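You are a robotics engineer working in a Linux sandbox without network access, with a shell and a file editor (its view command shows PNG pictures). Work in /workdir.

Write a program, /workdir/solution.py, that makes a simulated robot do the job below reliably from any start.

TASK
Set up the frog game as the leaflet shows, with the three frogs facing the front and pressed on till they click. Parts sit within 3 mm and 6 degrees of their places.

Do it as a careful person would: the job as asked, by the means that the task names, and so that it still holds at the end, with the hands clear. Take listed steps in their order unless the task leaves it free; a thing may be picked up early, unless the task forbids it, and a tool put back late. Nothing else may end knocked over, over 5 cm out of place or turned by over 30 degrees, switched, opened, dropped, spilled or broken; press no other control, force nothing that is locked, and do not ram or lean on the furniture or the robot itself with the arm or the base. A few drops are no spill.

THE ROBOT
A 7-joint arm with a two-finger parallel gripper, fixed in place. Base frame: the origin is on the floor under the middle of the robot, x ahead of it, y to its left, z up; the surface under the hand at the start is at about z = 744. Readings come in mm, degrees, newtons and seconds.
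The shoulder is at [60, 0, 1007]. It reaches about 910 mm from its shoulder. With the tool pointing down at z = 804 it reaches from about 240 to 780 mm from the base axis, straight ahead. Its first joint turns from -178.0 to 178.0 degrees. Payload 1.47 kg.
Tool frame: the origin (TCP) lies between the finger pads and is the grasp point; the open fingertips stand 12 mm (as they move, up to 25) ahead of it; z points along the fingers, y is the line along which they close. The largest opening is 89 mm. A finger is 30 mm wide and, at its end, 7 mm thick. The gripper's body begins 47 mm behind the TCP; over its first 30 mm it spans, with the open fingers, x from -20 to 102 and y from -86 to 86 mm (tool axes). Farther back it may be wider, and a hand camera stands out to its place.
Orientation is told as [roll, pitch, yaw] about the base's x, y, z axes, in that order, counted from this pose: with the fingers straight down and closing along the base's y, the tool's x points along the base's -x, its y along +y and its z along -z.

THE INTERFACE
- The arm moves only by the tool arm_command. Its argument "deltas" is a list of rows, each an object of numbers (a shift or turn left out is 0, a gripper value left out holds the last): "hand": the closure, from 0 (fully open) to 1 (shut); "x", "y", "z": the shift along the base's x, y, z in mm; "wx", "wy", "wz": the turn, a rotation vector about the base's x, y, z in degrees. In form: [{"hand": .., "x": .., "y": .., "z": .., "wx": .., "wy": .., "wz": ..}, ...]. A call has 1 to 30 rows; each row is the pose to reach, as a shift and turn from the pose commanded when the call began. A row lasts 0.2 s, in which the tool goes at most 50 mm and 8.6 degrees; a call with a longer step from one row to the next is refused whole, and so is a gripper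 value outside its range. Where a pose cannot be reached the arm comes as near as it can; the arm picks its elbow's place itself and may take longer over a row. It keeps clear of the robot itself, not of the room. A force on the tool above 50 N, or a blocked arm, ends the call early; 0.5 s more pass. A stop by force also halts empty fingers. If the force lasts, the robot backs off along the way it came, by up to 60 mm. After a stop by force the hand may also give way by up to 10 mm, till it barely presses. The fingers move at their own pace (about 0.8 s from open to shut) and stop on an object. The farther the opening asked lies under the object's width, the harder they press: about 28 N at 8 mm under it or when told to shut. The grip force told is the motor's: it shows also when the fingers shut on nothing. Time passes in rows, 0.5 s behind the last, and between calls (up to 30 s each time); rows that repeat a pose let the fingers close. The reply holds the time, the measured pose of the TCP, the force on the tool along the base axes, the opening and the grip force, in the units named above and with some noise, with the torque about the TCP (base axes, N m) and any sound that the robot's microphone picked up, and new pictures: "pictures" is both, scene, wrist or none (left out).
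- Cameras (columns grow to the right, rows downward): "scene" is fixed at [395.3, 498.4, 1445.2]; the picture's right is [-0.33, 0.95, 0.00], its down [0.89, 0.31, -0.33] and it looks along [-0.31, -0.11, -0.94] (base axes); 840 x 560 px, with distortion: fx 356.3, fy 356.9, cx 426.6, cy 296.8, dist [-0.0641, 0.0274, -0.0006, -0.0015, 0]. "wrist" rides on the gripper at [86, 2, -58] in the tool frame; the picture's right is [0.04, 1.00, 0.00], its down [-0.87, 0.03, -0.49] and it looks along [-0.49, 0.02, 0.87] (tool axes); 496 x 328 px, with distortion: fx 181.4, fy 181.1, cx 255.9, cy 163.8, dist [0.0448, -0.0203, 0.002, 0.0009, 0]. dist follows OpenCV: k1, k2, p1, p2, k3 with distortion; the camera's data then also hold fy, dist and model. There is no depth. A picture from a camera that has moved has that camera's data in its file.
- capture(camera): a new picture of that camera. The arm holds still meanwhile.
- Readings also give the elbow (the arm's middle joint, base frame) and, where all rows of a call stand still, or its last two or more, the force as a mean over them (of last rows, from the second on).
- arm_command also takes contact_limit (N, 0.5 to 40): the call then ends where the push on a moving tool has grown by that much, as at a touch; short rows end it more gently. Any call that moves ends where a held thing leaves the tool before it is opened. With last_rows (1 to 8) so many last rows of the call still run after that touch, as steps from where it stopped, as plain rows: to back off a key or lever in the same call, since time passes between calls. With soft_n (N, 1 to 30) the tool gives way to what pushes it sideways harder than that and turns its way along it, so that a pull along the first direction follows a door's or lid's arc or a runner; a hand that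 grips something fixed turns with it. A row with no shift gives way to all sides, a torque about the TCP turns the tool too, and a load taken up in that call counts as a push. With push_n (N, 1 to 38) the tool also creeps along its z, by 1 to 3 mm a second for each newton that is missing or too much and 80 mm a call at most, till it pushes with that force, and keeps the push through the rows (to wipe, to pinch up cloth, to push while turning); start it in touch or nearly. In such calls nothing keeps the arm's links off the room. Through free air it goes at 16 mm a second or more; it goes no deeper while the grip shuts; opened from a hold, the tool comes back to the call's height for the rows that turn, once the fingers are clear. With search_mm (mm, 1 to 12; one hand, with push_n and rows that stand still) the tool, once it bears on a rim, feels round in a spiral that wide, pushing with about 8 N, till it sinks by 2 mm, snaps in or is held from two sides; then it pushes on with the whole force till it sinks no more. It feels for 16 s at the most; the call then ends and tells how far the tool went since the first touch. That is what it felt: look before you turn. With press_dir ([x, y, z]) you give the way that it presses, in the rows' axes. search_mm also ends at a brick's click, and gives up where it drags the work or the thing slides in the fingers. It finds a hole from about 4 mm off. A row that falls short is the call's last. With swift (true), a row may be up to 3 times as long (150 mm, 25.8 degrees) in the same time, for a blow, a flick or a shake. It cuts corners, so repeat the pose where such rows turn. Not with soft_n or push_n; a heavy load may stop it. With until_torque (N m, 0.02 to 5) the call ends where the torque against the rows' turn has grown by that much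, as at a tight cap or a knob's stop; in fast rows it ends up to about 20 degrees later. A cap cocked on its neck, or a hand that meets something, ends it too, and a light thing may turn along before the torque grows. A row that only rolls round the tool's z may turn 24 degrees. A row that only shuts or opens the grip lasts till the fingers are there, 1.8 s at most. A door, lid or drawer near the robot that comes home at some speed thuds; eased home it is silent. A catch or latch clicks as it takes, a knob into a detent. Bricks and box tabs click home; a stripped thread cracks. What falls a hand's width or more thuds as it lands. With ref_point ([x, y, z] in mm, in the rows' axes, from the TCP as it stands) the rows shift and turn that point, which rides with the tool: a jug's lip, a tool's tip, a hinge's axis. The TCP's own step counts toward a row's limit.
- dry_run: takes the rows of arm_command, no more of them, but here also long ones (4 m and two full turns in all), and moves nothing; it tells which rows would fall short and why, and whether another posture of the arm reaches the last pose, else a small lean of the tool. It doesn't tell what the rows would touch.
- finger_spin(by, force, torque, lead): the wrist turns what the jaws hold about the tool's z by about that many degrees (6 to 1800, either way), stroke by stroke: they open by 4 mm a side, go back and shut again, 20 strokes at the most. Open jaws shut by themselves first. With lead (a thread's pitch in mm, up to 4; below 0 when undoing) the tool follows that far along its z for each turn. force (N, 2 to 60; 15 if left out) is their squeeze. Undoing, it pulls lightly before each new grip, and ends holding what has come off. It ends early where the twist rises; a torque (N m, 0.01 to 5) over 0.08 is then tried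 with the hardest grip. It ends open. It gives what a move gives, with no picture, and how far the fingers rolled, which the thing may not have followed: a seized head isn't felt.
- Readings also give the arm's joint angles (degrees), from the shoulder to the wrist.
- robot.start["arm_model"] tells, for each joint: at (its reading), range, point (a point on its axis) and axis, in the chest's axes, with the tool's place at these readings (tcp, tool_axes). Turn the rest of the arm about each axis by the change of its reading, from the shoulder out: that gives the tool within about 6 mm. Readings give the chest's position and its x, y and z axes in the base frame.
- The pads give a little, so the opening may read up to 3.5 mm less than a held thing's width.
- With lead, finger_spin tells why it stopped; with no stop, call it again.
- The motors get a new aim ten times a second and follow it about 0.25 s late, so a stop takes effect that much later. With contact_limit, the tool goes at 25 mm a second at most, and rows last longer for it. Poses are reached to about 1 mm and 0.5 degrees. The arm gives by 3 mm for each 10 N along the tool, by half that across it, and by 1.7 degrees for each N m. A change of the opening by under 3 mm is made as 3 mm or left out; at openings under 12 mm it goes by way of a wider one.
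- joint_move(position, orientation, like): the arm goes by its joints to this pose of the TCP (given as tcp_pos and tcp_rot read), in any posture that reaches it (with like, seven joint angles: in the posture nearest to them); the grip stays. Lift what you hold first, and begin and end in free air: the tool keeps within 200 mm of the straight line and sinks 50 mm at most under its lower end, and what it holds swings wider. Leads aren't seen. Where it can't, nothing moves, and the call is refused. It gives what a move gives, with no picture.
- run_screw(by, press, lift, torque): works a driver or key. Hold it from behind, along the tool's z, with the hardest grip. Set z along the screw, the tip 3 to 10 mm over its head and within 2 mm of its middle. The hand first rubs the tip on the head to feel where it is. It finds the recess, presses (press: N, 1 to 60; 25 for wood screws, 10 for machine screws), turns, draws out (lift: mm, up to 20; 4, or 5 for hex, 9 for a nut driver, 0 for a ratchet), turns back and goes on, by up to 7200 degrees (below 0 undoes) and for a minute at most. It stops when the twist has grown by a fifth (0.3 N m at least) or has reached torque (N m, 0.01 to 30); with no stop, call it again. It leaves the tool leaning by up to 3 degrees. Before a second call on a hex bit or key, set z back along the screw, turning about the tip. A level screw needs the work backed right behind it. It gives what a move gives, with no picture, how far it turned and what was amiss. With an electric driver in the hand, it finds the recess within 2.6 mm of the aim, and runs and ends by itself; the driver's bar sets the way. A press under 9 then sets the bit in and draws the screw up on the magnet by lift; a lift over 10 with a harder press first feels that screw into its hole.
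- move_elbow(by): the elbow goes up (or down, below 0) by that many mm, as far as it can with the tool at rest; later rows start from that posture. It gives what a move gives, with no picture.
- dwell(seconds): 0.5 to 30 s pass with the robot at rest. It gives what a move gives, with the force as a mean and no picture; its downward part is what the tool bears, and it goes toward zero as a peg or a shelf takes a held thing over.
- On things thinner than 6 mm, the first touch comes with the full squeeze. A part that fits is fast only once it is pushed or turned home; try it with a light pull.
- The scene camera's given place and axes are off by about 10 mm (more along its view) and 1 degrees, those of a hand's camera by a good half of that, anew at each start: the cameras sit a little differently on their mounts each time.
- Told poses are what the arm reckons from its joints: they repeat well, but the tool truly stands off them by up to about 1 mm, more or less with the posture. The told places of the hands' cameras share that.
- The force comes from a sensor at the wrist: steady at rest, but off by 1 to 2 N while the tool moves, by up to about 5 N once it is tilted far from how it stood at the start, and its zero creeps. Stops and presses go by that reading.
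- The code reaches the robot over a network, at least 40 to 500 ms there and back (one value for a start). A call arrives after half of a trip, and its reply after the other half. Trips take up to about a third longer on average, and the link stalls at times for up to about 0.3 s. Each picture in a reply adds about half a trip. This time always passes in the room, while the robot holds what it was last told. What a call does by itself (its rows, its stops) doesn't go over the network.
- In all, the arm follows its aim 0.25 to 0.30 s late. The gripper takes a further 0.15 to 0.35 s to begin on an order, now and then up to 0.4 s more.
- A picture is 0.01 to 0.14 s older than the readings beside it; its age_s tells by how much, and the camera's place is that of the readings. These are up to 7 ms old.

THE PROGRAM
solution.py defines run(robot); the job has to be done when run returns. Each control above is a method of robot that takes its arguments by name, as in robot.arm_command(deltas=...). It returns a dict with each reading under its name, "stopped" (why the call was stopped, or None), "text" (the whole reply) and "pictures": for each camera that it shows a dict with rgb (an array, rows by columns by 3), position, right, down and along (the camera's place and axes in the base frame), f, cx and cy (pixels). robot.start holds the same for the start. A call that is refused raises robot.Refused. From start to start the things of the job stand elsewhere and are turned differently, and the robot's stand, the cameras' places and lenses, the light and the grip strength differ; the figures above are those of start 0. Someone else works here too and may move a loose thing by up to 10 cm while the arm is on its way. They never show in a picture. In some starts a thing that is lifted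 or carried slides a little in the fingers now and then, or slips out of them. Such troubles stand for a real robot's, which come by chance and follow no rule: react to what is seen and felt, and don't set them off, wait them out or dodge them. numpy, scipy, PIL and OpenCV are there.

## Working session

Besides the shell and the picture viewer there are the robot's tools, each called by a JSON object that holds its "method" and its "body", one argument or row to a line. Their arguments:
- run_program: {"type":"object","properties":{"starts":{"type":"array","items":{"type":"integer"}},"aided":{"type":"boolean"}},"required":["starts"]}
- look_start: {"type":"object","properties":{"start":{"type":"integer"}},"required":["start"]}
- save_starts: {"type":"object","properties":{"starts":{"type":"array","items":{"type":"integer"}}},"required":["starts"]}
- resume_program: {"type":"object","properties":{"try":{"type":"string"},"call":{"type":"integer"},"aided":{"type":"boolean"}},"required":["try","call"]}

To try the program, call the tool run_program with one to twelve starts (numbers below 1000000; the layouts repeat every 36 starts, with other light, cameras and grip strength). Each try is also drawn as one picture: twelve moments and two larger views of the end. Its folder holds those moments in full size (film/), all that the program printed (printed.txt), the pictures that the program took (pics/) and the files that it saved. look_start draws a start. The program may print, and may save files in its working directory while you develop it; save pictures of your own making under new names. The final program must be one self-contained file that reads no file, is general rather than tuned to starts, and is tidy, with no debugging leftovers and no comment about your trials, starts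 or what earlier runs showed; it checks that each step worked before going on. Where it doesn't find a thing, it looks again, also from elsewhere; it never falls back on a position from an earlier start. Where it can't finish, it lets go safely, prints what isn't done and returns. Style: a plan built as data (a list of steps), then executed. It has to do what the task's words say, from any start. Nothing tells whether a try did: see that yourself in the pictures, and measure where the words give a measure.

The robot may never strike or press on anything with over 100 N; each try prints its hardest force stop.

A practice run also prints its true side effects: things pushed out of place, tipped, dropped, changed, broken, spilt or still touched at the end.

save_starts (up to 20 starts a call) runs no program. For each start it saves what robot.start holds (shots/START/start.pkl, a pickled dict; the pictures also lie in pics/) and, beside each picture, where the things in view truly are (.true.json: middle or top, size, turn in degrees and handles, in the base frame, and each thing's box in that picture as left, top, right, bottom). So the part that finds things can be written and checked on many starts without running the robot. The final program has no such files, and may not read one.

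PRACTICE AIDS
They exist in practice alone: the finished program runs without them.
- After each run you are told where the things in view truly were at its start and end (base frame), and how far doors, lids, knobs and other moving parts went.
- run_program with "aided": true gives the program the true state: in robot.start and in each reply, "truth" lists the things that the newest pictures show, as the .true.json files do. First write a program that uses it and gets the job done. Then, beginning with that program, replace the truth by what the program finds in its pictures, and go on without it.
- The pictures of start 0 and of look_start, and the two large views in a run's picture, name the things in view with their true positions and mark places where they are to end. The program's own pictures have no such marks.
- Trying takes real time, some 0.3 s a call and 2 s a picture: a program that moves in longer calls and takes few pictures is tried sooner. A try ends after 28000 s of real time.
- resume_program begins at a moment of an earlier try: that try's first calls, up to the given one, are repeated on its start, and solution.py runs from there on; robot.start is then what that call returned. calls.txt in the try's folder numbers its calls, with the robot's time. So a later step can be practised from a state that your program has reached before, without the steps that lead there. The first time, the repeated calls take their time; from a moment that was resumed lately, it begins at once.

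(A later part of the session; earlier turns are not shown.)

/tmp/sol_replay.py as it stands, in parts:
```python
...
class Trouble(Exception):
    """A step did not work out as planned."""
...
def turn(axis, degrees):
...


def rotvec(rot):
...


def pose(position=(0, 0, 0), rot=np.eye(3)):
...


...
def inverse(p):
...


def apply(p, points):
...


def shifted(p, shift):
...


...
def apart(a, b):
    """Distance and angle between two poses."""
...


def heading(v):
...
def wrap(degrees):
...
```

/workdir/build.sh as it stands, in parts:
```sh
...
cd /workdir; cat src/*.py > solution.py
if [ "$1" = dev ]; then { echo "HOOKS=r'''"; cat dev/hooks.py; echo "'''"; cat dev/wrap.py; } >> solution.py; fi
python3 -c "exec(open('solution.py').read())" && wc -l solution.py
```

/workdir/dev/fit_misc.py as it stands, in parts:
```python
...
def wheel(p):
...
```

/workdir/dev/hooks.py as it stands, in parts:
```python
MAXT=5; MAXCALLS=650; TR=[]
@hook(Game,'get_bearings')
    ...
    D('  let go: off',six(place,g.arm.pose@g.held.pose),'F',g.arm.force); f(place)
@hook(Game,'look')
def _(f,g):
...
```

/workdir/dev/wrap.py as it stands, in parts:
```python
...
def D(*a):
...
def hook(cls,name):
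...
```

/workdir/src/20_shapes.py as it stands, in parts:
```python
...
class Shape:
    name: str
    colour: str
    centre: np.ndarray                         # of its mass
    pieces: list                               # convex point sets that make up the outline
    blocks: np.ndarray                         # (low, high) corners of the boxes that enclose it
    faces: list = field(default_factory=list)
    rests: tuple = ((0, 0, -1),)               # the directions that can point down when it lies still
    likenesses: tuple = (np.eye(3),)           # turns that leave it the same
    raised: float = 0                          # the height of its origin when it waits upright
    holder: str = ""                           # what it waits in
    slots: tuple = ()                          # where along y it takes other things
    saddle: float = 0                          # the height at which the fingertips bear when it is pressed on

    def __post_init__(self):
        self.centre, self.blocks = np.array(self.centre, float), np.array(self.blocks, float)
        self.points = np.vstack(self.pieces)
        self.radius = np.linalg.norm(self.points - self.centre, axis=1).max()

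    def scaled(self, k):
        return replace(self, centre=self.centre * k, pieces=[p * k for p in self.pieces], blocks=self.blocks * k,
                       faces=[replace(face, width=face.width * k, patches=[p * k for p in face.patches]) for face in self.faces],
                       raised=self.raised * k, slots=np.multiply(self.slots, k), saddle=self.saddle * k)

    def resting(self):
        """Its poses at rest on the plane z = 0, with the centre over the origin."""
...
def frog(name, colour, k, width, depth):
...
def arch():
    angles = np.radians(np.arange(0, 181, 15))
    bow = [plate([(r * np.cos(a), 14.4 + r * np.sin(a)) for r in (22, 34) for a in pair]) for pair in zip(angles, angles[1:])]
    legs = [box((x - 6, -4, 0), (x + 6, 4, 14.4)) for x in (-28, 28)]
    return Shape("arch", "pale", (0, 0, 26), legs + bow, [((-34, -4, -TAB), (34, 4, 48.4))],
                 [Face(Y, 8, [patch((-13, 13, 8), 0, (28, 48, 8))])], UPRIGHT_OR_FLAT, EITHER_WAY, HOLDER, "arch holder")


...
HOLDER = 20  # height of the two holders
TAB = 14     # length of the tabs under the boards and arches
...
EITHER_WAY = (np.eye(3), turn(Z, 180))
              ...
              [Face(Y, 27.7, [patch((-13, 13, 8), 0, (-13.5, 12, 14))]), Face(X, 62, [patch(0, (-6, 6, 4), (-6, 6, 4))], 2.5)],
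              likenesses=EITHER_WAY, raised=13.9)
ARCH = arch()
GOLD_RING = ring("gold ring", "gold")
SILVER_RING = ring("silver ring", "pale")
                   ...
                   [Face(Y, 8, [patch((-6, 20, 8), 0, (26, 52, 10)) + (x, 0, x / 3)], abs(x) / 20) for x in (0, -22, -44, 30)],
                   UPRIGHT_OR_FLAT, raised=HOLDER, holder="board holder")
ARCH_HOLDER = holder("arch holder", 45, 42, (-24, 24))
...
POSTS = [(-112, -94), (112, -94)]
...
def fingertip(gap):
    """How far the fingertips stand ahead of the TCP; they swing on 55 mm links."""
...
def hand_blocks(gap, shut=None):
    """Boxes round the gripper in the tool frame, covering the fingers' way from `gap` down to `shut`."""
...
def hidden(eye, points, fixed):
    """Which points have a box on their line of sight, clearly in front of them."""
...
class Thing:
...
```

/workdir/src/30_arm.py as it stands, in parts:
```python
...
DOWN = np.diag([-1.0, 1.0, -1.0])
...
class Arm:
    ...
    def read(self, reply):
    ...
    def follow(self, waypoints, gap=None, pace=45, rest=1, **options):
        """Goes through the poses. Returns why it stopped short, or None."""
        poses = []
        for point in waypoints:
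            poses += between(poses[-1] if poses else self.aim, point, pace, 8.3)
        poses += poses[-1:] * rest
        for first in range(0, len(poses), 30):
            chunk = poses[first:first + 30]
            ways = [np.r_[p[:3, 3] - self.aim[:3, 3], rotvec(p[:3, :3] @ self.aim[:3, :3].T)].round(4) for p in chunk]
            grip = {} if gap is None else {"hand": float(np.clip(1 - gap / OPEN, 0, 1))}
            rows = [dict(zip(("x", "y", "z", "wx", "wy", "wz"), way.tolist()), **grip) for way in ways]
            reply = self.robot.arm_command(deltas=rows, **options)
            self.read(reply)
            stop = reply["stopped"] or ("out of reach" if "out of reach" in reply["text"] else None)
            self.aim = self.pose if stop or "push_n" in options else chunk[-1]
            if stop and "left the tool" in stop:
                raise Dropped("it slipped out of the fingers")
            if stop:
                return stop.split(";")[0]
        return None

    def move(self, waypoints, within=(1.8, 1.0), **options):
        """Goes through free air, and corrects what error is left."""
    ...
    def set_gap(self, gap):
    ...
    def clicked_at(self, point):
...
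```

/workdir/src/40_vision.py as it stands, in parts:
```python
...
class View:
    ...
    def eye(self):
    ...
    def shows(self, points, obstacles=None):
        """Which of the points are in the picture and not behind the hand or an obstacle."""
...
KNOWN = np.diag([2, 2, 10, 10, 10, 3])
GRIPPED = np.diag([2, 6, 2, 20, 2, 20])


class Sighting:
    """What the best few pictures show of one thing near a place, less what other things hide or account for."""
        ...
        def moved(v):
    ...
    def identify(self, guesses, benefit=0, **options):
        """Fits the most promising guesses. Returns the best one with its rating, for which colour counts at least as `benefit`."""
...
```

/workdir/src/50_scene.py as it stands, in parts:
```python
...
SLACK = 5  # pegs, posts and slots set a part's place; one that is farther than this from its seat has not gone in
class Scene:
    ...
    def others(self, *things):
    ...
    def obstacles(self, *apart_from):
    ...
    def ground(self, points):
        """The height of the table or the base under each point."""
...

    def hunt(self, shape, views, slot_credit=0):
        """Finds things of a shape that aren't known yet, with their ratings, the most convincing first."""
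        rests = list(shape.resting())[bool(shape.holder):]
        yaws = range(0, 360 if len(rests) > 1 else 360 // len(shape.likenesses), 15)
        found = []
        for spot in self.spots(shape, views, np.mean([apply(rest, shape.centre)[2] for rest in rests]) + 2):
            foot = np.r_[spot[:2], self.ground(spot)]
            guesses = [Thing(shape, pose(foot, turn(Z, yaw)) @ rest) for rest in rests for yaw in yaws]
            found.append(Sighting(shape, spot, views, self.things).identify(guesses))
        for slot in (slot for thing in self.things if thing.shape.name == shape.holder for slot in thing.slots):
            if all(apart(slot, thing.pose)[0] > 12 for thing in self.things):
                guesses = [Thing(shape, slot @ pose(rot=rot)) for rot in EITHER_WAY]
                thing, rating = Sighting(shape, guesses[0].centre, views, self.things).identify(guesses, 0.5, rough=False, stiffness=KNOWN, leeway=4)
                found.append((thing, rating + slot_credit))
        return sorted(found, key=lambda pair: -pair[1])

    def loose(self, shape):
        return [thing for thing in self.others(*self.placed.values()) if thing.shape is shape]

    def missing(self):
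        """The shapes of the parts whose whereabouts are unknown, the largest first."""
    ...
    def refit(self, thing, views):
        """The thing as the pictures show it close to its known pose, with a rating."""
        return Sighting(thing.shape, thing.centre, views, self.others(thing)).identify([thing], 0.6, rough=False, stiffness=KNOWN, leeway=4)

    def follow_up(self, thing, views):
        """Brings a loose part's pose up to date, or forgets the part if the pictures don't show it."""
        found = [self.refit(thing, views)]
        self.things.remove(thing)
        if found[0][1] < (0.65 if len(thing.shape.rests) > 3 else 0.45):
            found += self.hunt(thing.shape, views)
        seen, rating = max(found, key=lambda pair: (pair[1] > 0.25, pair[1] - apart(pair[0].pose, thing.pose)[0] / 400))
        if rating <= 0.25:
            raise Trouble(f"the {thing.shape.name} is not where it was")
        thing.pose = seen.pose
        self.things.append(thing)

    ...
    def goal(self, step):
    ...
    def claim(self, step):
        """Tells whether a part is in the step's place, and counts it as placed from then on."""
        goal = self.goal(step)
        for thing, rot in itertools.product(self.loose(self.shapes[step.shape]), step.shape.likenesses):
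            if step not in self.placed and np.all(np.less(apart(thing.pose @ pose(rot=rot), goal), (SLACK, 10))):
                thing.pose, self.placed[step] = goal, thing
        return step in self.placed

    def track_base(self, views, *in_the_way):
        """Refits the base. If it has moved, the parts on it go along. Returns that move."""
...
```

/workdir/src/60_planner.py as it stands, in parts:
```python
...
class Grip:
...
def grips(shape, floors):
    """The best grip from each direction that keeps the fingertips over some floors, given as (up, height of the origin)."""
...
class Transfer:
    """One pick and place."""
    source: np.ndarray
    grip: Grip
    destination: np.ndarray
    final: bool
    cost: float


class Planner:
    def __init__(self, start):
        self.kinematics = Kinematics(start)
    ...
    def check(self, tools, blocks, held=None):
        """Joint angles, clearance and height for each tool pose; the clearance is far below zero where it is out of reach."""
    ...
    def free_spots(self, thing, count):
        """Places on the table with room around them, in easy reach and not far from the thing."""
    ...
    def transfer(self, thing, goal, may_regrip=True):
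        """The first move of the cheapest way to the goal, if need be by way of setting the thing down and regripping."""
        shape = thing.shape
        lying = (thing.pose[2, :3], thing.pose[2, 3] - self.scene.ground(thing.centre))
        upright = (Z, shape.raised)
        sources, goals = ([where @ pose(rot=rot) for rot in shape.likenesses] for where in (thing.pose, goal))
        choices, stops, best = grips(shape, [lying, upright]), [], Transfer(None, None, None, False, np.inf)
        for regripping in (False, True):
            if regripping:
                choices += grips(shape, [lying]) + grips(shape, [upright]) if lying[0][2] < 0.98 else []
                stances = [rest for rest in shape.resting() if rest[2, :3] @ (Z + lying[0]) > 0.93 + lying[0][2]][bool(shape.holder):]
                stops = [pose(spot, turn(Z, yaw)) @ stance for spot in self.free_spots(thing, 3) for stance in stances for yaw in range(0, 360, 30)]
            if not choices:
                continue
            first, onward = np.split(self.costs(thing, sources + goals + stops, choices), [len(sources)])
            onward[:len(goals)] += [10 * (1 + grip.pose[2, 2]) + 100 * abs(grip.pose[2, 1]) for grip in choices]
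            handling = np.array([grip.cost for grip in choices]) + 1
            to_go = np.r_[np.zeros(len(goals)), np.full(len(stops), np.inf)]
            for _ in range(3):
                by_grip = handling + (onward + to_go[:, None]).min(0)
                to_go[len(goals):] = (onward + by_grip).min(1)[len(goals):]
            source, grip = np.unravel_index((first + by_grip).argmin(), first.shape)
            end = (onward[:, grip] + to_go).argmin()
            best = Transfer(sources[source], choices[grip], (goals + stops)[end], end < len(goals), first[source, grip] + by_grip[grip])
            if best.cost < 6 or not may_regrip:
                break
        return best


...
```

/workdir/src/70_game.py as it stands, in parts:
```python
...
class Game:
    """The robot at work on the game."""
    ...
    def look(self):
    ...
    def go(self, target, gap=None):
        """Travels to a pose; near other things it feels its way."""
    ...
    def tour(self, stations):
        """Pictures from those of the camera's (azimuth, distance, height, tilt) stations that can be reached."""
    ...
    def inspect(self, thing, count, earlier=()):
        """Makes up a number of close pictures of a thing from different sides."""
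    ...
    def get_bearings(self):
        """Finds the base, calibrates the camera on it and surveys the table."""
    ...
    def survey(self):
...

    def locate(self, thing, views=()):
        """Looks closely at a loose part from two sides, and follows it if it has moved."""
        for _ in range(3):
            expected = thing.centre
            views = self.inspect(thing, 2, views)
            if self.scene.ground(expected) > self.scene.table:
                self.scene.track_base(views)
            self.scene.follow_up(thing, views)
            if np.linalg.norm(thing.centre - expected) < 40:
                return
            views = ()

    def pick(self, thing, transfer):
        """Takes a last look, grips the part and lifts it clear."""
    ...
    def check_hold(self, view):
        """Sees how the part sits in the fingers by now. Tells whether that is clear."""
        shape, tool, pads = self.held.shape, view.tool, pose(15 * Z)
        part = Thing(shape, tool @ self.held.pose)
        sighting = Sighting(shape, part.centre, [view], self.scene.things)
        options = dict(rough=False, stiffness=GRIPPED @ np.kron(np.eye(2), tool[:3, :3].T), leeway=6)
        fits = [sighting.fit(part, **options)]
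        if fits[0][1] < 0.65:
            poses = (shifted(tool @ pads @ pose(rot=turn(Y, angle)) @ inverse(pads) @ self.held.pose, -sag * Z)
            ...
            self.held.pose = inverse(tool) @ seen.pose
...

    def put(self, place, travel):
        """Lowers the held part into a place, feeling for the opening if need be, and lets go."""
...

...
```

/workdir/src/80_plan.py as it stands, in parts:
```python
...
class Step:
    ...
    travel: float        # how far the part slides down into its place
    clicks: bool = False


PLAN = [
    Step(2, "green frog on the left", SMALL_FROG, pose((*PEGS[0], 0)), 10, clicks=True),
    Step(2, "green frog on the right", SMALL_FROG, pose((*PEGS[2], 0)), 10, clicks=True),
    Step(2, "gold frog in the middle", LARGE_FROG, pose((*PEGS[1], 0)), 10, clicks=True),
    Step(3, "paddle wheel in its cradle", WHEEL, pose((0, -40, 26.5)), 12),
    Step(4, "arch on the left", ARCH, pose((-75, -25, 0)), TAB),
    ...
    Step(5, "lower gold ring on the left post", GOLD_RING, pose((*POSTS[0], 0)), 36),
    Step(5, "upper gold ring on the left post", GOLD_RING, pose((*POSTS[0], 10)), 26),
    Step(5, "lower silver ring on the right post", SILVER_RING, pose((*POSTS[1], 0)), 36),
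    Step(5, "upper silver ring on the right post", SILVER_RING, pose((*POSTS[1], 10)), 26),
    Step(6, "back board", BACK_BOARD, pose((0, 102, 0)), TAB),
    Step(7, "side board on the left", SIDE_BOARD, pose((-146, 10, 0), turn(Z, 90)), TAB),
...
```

```bash
cd /workdir && python3 - <<'E'
from dev.ed import sub
sub('src/20_shapes.py',
("""    slots: tuple = ()  ""","""    berths: tuple = ()                         # the slots of that holder in which it can be set down
    slots: tuple = ()  """),
("""when it is pressed on

""","""when it is pressed on
    spins: bool = False                        # whether it turns freely about x in its place

"""),
("likenesses=EITHER_WAY, raised=13.9)","likenesses=EITHER_WAY, raised=13.9, spins=True)"),
("""HOLDER, "arch holder")""","""HOLDER, "arch holder", (0, 1))"""),
("""raised=HOLDER, holder="board holder")""","""raised=HOLDER, holder="board holder", berths=(1,))"""))
sub('src/30_arm.py',
("""            reply = self.robot.arm_command(deltas=rows, **options)
""","""            try:
                reply = self.robot.arm_command(deltas=rows, **options)
            except self.robot.Refused as refusal:
                raise Trouble(f"the move was refused ({refusal})") from None
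"""))
sub('src/40_vision.py',
("""GRIPPED = np.diag([2, 6, 2, 20, 2, 20])
""","""SPINNING = np.diag([2, 2, 10, 0.1, 10, 3])
GRIPPED = np.diag([2, 6, 2, 20, 2, 20])


def in_axes_of(frame, stiffness):
    return stiffness @ np.kron(np.eye(2), frame[:3, :3].T)
"""))
sub('src/50_scene.py',
("""        return Sighting(thing.shape, thing.centre, views, self.others(thing)).identify([thing], 0.6, rough=False, stiffness=KNOWN, leeway=4)
""","""        guesses, stiffness = [thing], KNOWN
        if thing.shape.spins and thing.centre[2] > self.base.centre[2] + 1.5 * thing.shape.raised:
            guesses = [Thing(thing.shape, thing.pose @ pose(rot=turn(X, spin))) for spin in (-22.5, 0, 22.5, 45)]
            stiffness = in_axes_of(thing.pose, SPINNING)
        return Sighting(thing.shape, thing.centre, views, self.others(thing)).identify(guesses, 0.6, rough=False, stiffness=stiffness, leeway=4)
"""),
("""    def follow_up(self, thing, views):
""","""    def follow_up(self, thing, views, credit):
"""),
("""        found = [self.refit(thing, views)]
        self.things.remove(thing)
        if found[0][1] < (0.65 if len(thing.shape.rests) > 3 else 0.45):
""","""        seen, rating = self.refit(thing, views)
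        found = [(seen, rating + credit)]
        self.things.remove(thing)
        if rating + credit < (0.65 if len(thing.shape.rests) > 3 else 0.45):
"""),
("""        for slot in (slot for thing in self.things if thing.shape.name == shape.holder for slot in thing.slots):
            if all(apart(slot, thing.pose)[0] > 12 for thing in self.things):
                guesses = [Thing(shape, slot @ pose(rot=rot)) for rot in EITHER_WAY]
                thing, rating = Sighting(shape, guesses[0].centre, views, self.things).identify(guesses, 0.5, rough=False, stiffness=KNOWN, leeway=4)
                found.append((thing, rating + slot_credit))
""","""        for slot in filter(self.vacant, self.slots_for(shape)):
            guesses = [Thing(shape, slot @ pose(rot=rot)) for rot in EITHER_WAY]
            thing, rating = Sighting(shape, guesses[0].centre, views, self.things).identify(guesses, 0.5, rough=False, stiffness=KNOWN, leeway=4)
            found.append((thing, rating + slot_credit))
"""),
("""    def hunt(self""","""    def slots_for(self, shape):
        return [slot for thing in self.things if thing.shape.name == shape.holder for slot in thing.slots]

    def vacant(self, slot):
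        return all(apart(slot, thing.pose)[0] > 12 for thing in self.things)

    def hunt(self"""),
("""    def loose(self, shape):
        return [thing for thing in self.others(*self.placed.values()) if thing.shape is shape]
""","""    def loose(self, *shapes):
        return [thing for thing in self.others(*self.placed.values()) if thing.shape in shapes]
"""),
("""        goal = self.goal(step)
        for""","""        goal, limits = self.goal(step), (SLACK, 60 if step.shape.spins else 10)
        for"""),
("goal), (SLACK, 10))):","goal), limits)):"))
sub('src/60_planner.py',
("""for stance in stances for yaw in range(0, 360, 30)]
""","""for stance in stances for yaw in range(0, 360, 30)]
                stops += [slot @ pose(rot=rot) for i, slot in enumerate(self.scene.slots_for(shape))
                          if i in shape.berths and self.scene.vacant(slot) for rot in EITHER_WAY]
"""),
("""    final: bool
    cost: float
""","""    final: bool
    cost: float

    def __lt__(self, other):
        return self.cost < other.cost
"""))
s=open('src/70_game.py').read()
a=s.index("    def put(self, place, travel):")
s=s[:a]+'''    def feel_hold(self, place):
        """Stands the held part on its tabs beside the slots, to feel how far it hangs from the fingers."""
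        arm = self.arm
        stands = [place @ pose((0, aside, TAB * self.scene.scale)) for aside in (-7, 7)]
        stand = stands[self.planner.check([where @ inverse(self.held.pose) for where in stands], hand_blocks(arm.gap))[1].argmax()]
        tool = stand @ inverse(self.held.pose)
        arm.move([shifted(tool, 20 * Z)], contact_limit=5)
        if not arm.follow([shifted(tool, -10 * Z)], pace=3, contact_limit=4):
            raise Trouble(f"the {self.held.shape.name} does not touch down")
        tool = shifted(tool, (arm.pose - tool)[2, 3] * Z)
        self.held.pose = inverse(tool) @ stand
        arm.move([shifted(tool, 5 * Z)])

    def put(self, place, travel=None):
        """Lowers the held part into a place, feeling for the opening if need be, and lets go."""
        arm, shape = self.arm, self.held.shape
        tabbed = bool(shape.holder) and place[2, 2] > 0.9
        travel = travel or TAB * tabbed
        for _ in range(4):
            hover = shifted(place @ inverse(self.held.pose), (travel + 30) * Z)
            self.go(hover)
            view = self.look()
            if not self.check_hold(view) and travel and not tabbed:
                raise Trouble(f"the {shape.name} has shifted in the fingers")
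            if self.scene.ground(place[:3, 3]) > self.scene.table:
                place = self.scene.track_base([view], Thing(shape, view.tool @ self.held.pose)) @ place
            if np.any(np.greater(apart(hover, shifted(place @ inverse(self.held.pose), (travel + 30) * Z)), (8, 6))):
                continue
            if tabbed:
                self.feel_hold(place)
            tool = place @ inverse(self.held.pose)
            if travel:
                arm.move([shifted(tool, (travel + 5) * Z)], within=(0.6, 0.4), contact_limit=5)
            arm.follow([shifted(tool, -4 * Z)], pace=2.5, contact_limit=3.5)
            if travel and (arm.pose - tool)[2, 3] > SLACK:
                arm.follow([arm.aim], rest=2, push_n=8, search_mm=6, press_dir=[0, 0, -1])
            if not travel or (arm.pose - tool)[2, 3] < SLACK:
                return self.let_go(place)
            arm.follow([shifted(tool, ((arm.pose - tool)[2, 3] + 1) * Z)], pace=4)
            arm.move([shifted(tool, (travel + 20) * Z)], contact_limit=9)
        raise Trouble(f"the {shape.name} does not go in")

    def let_go(self, place):
        self.part.pose, self.held = place, None
        self.scene.things.append(self.part)
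        self.release(self.origin.grip.gap)

    def release(self, gap):
        self.arm.set_gap(gap)
        self.arm.follow([self.arm.aim @ pose(-45 * Z)], pace=12)

    def reach_for(self, thing, choices):
        """Brings the open fingers round a part that is in its place, with the handiest of some grips, and returns that."""
        costs = self.planner.costs(thing, [thing.pose], choices)[0] + [grip.cost for grip in choices]
        if np.isinf(costs.min()):
            raise Trouble(f"the fingers can't get at the {thing.shape.name}")
        grip = choices[costs.argmin()]
        tool = thing.pose @ grip.pose
        self.go(tool @ pose(-45 * Z), grip.gap)
        self.arm.follow([tool], contact_limit=4)
        if apart(self.arm.pose, tool)[0] > SLACK:
            raise Trouble(f"the fingers don't go over the {thing.shape.name}")
        return grip

    def press(self, frog):
        """Holds a frog by its body, with the fingertips on its hind legs, and bears down till it clicks."""
        arm, shape = self.arm, frog.shape
        if arm.clicked_at(frog.centre):
            return
        width = 0.65 * shape.faces[0].width
        tcp = (0, 2, shape.saddle + 2 + fingertip(width))
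        grip = self.reach_for(frog, [Grip(pose(tcp, turn(Z, yaw) @ DOWN), width, width + 14, 0) for yaw in (90, -90)])
        arm.set_gap(0)
        tool, unloaded = frog.pose @ grip.pose, arm.force[2]
        for _ in range(18):
            if arm.clicked_at(frog.centre) or arm.force[2] - unloaded > 38:
                break
            if arm.follow([shifted(arm.aim, arm.force * (0.6, 0.6, 0) - 3 * Z)], rest=2):
                break
        arm.follow([shifted(tool, (arm.pose - tool)[2, 3] * Z)], pace=8)
        self.release(grip.gap)
        if not arm.clicked_at(frog.centre):
            raise Trouble(f"the {shape.name} did not click")

    def level(self, wheel):
        """Where the wheel has turned on its axle, the fingers close on its vanes to set them as the leaflet shows."""
        shape, deck = wheel.shape, (Z, (wheel.centre - self.scene.base.centre)[2])
        for _ in range(4):
            seen, _ = self.scene.refit(wheel, self.inspect(wheel, 2, [self.look()]))
            if abs(wrap(4 * rotvec((inverse(wheel.pose) @ seen.pose)[:3, :3])[0])) / 4 < 3.5:
                return
            grip = self.reach_for(wheel, grips(replace(shape, faces=shape.faces[:1]), [deck]))
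            self.arm.set_gap(grip.width - 3)
            self.release(grip.gap)

    def make_room(self, thing):
        """Sets one of a part's nearest loose neighbours aside."""
        distances = {other: np.linalg.norm(other.centre - thing.centre) for other in self.scene.loose(*self.scene.shapes.values())}
        for other in sorted(distances, key=distances.get)[1:]:
            if distances[other] < 110 and not other.shape.holder:
                self.locate(other)
                goals = [pose(spot, turn(Z, yaw)) @ next(other.shape.resting()) for spot in self.planner.free_spots(other, 1) for yaw in range(0, 360, 60)]
                transfer = min((self.planner.transfer(other, goal, False) for goal in goals), default=None)
                if transfer and np.isfinite(transfer.cost):
                    self.pick(other, transfer)
                    return self.put(transfer.destination)
        raise Trouble(f"the fingers can't get at the {thing.shape.name}")

    def bring(self, step):
        """Takes the handiest of the step's parts to its place, setting it down for a new grip where needed."""
        shape = self.scene.shapes[step.shape]
        if shape in self.scene.missing():
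            self.survey()
        if self.scene.claim(step):
            return
        if not self.scene.loose(shape):
            raise Trouble(f"no {shape.name} is to be seen")
        thing = min(self.scene.loose(shape), key=lambda candidate: self.planner.transfer(candidate, self.scene.goal(step), False))
        self.locate(thing)
        for _ in range(5):
            transfer = self.planner.transfer(thing, self.scene.goal(step))
            if np.isinf(transfer.cost):
                self.make_room(thing)
                self.locate(thing)
                continue
            self.pick(thing, transfer)
            self.put(transfer.destination, step.travel * transfer.final)
            self.locate(thing, [self.look()], credit=0.15 * transfer.final)
            if self.scene.claim(step):
                return
        raise Trouble(f"the {shape.name} does not come to sit in its place")

    def perform(self, step):
        if not self.scene.claim(step):
            self.bring(step)
        if step.finish:
            step.finish(self, self.scene.placed[step])

    def recover(self, trouble):
        """Frees the hand after a mishap: a part goes back where it came from, and one that has slipped out is followed up."""
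        arm = self.arm
        if not self.held:
            return arm.follow([arm.aim @ pose(-40 * Z)], contact_limit=10)
        if not isinstance(trouble, Dropped):
            with suppress(Dropped):
                return self.put_back()
        centre = apply(arm.pose, self.held.centre)
        self.let_go(shifted(arm.pose @ self.held.pose, (self.scene.ground(centre) + 15 - centre[2]) * Z))
        self.locate(self.part, credit=-1)

    def put_back(self):
        """Returns the held part to where it came from or, failing that, sets it down right below."""
        try:
            self.put(self.origin.source)
        except Dropped:
            raise
        except Trouble:
            self.arm.follow([shifted(self.arm.aim, (self.scene.table - self.arm.aim[2, 3]) * Z)], contact_limit=4)
            self.let_go(self.arm.pose @ self.held.pose)

    def review(self):
        """Looks over the game from three sides, and closely at doubtful parts. Returns the steps whose parts have left their places."""
        scene, undone = self.scene, []
        views = self.inspect(scene.base, 3)
        scene.track_base(views)
        for step, thing in list(scene.placed.items()):
            covered = hidden(thing.centre + 300 * Z, thing.centre[None], scene.obstacles(thing))[0]
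            if not covered and not self.arm.clicked_at(thing.centre) and scene.refit(thing, views)[1] < 0.3:
                del scene.placed[step]
                with suppress(Trouble):
                    self.locate(thing, credit=0.15)
                undone += [] if scene.claim(step) else [step]
        return undone

    def withdraw(self):
        """Takes the hand high above the table."""
        azimuth = heading(self.arm.pose[:3, 3] - self.planner.kinematics.shoulder)
        next(self.tour((azimuth + side, 480, 400, 10) for side in (0, -25, 25, -50, 50)), None)


'''
open('src/70_game.py','w').write(s)
sub('src/70_game.py',
("""    def locate(self, thing, views=()):
        \"\"\"Looks closely at a loose part from two sides, and follows it if it has moved.\"\"\"""",
"""    def locate(self, thing, views=(), credit=0):
        \"\"\"Looks closely at a loose part from two sides, and follows it if it has moved. `credit` speaks for its known pose.\"\"\""""),
("self.scene.follow_up(thing, views)","self.scene.follow_up(thing, views, credit)"),
("            views = ()\n","            views, credit = (), 0\n"),
("GRIPPED @ np.kron(np.eye(2), tool[:3, :3].T)","in_axes_of(tool, GRIPPED)"))
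sub('src/80_plan.py',
("    clicks: bool = False\n","    finish: object = None  # what is done to the part once it is there\n"),
("""    Step(5, "upper gold ring on the left post", GOLD_RING, pose((*POSTS[0], 10)), 26),
    Step(5, "lower silver ring on the right post", SILVER_RING, pose((*POSTS[1], 0)), 36),
""","""    Step(5, "lower silver ring on the right post", SILVER_RING, pose((*POSTS[1], 0)), 36),
    Step(5, "upper gold ring on the left post", GOLD_RING, pose((*POSTS[0], 10)), 26),
"""),
("pose((0, -40, 26.5)), 12)","pose((0, -40, 26.5)), 12, Game.level)"))
s=open('src/80_plan.py').read().replace("clicks=True","Game.press").replace("int           #","int             #").replace("np.ndarray    #","np.ndarray      #").replace("float        #","float          #").rstrip()+"\n"
open('src/80_plan.py','w').write(s)
open('src/90_run.py','w').write('''
ATTEMPTS = 4


def attempt(game, step):
    """Tries a step a few times. Tells whether it is done."""
    for _ in range(ATTEMPTS):
        try:
            game.perform(step)
            return True
        except Trouble as trouble:
            print(f"{step.title}: {trouble}")
            with suppress(Trouble):
                game.recover(trouble)
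    return False


def execute(game, plan):
    """Works through the steps, coming back to a failed one before the next stage or layer. Returns those that are not done."""
    undone = []
    for _, steps in itertools.groupby(plan, lambda step: (step.stage, step.place[2, 3])):
        failed = [step for step in steps if not attempt(game, step)]
        undone += [step for step in failed if not attempt(game, step)]
    return undone


def run(robot):
    game, undone = Game(robot), PLAN
    try:
        game.get_bearings()
        undone = execute(game, PLAN)
        undone += execute(game, game.review())
    except Trouble as trouble:
        print(trouble)
    with suppress(Trouble):
        game.withdraw()
    print("Not done: " + ", ".join(step.title for step in undone) if undone else "The game is set up.")
''')
sub('dev/hooks.py',("MAXT=5; MAXCALLS=650","MAXT=7; MAXCALLS=750"),
("@hook(Game,'look')","""@hook(Game,'feel_hold')
def _(f,g,place):
    h=g.held.pose; f(place); d=(g.arm.pose@(g.held.pose-h))[2,3]
    if abs(d)>1.5: D('  FEEL %.1f'%d)
@hook(Game,'review')
def _(f,g):
    D('== review'); return f()
@hook(Game,'withdraw')
def _(f,g):
    f(); T=[t for k,_,r in _R.log[-25:] if k=='capture' for t in r.get('truth',[])]
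    D('wheel tilt',[t['tilt'] for t in T if 'wheel' in t['name']][-1:])
@hook(Game,'reach_for')
def _(f,g,thing,c):
    if thing.shape.spins: D('  LEVEL',[t['tilt'] for t in _R.truth if 'wheel' in t['name']])
    return f(thing,c)
@hook(Game,'look')"""))
E
./build.sh dev; cat dev/replay.py; cat > dev/t1.py <<'E'
from dev.lib import *
for name,n in (('017/122',166),('017/110',186),('017/138',163)):
    R=Rec(name); e=[e for e in R.of('follow_up') if abs(e['n']-n)<3][0]; sc,vs=R.at(e); t=sc.things[e['i']]; s,q=sc.refit(t,vs); print(t.shape.name,rotvec((inverse(t.pose)@s.pose)[:3,:3]),q)
    G=grips(replace(t.shape,faces=t.shape.faces[:1]),[(Z,26.5*sc.scale)]); c=R.P.costs(t,[t.pose],G)[0]+[g.cost for g in G]; g=G[c.argmin()]; print(c.min(),g.pose[:3,2],apply(g.pose,Z*fingertip(g.width)),g.gap)
E
python3 -m dev.t1
```

```text
1637 solution.py
import sys,pickle,cv2,runpy,glob
from files import *
d=rundir(sys.argv[1]); F=files(d); R=pickle.load(open(d+'/rec.pkl','rb'))
class Robot:
    class Refused(Exception): pass
    start=R['start']; i=0
    def __getattr__(s,name):
        def call(**kw):
            n,k,rep=R['log'][s.i]; s.i+=1; assert n==name,(s.i,n,name)
            if isinstance(rep,str): raise s.Refused(rep)
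            return dict(rep,pictures={c:dict(p,rgb=cv2.imread(F[s.i])[...,::-1]) for c,p in rep['pictures'].items()})
        return call
runpy.run_path(sys.argv[2] if sys.argv[2:] else '/workdir/solution.py')['run'](Robot(),'/tmp/dev2.txt','/tmp/rec2.pkl')
paddle wheel [ 9.69  0.01 -0.  ] 0.7382002983464597
1.324696524729053 [-0.  0. -1.] [ -0.     0.   -13.66] 33.836932369097354
paddle wheel [-7.94 -0.01  0.15] 0.7535566405792211
1.6839681145671646 [-0.  0. -1.] [ -0.     0.   -13.63] 32.63102637671996
paddle wheel [ 0.09 -0.01 -0.17] 0.8500463748809127
1.4484270249913447 [-0.  0. -1.] [ -0.     0.   -13.64] 33.25407171538134
```

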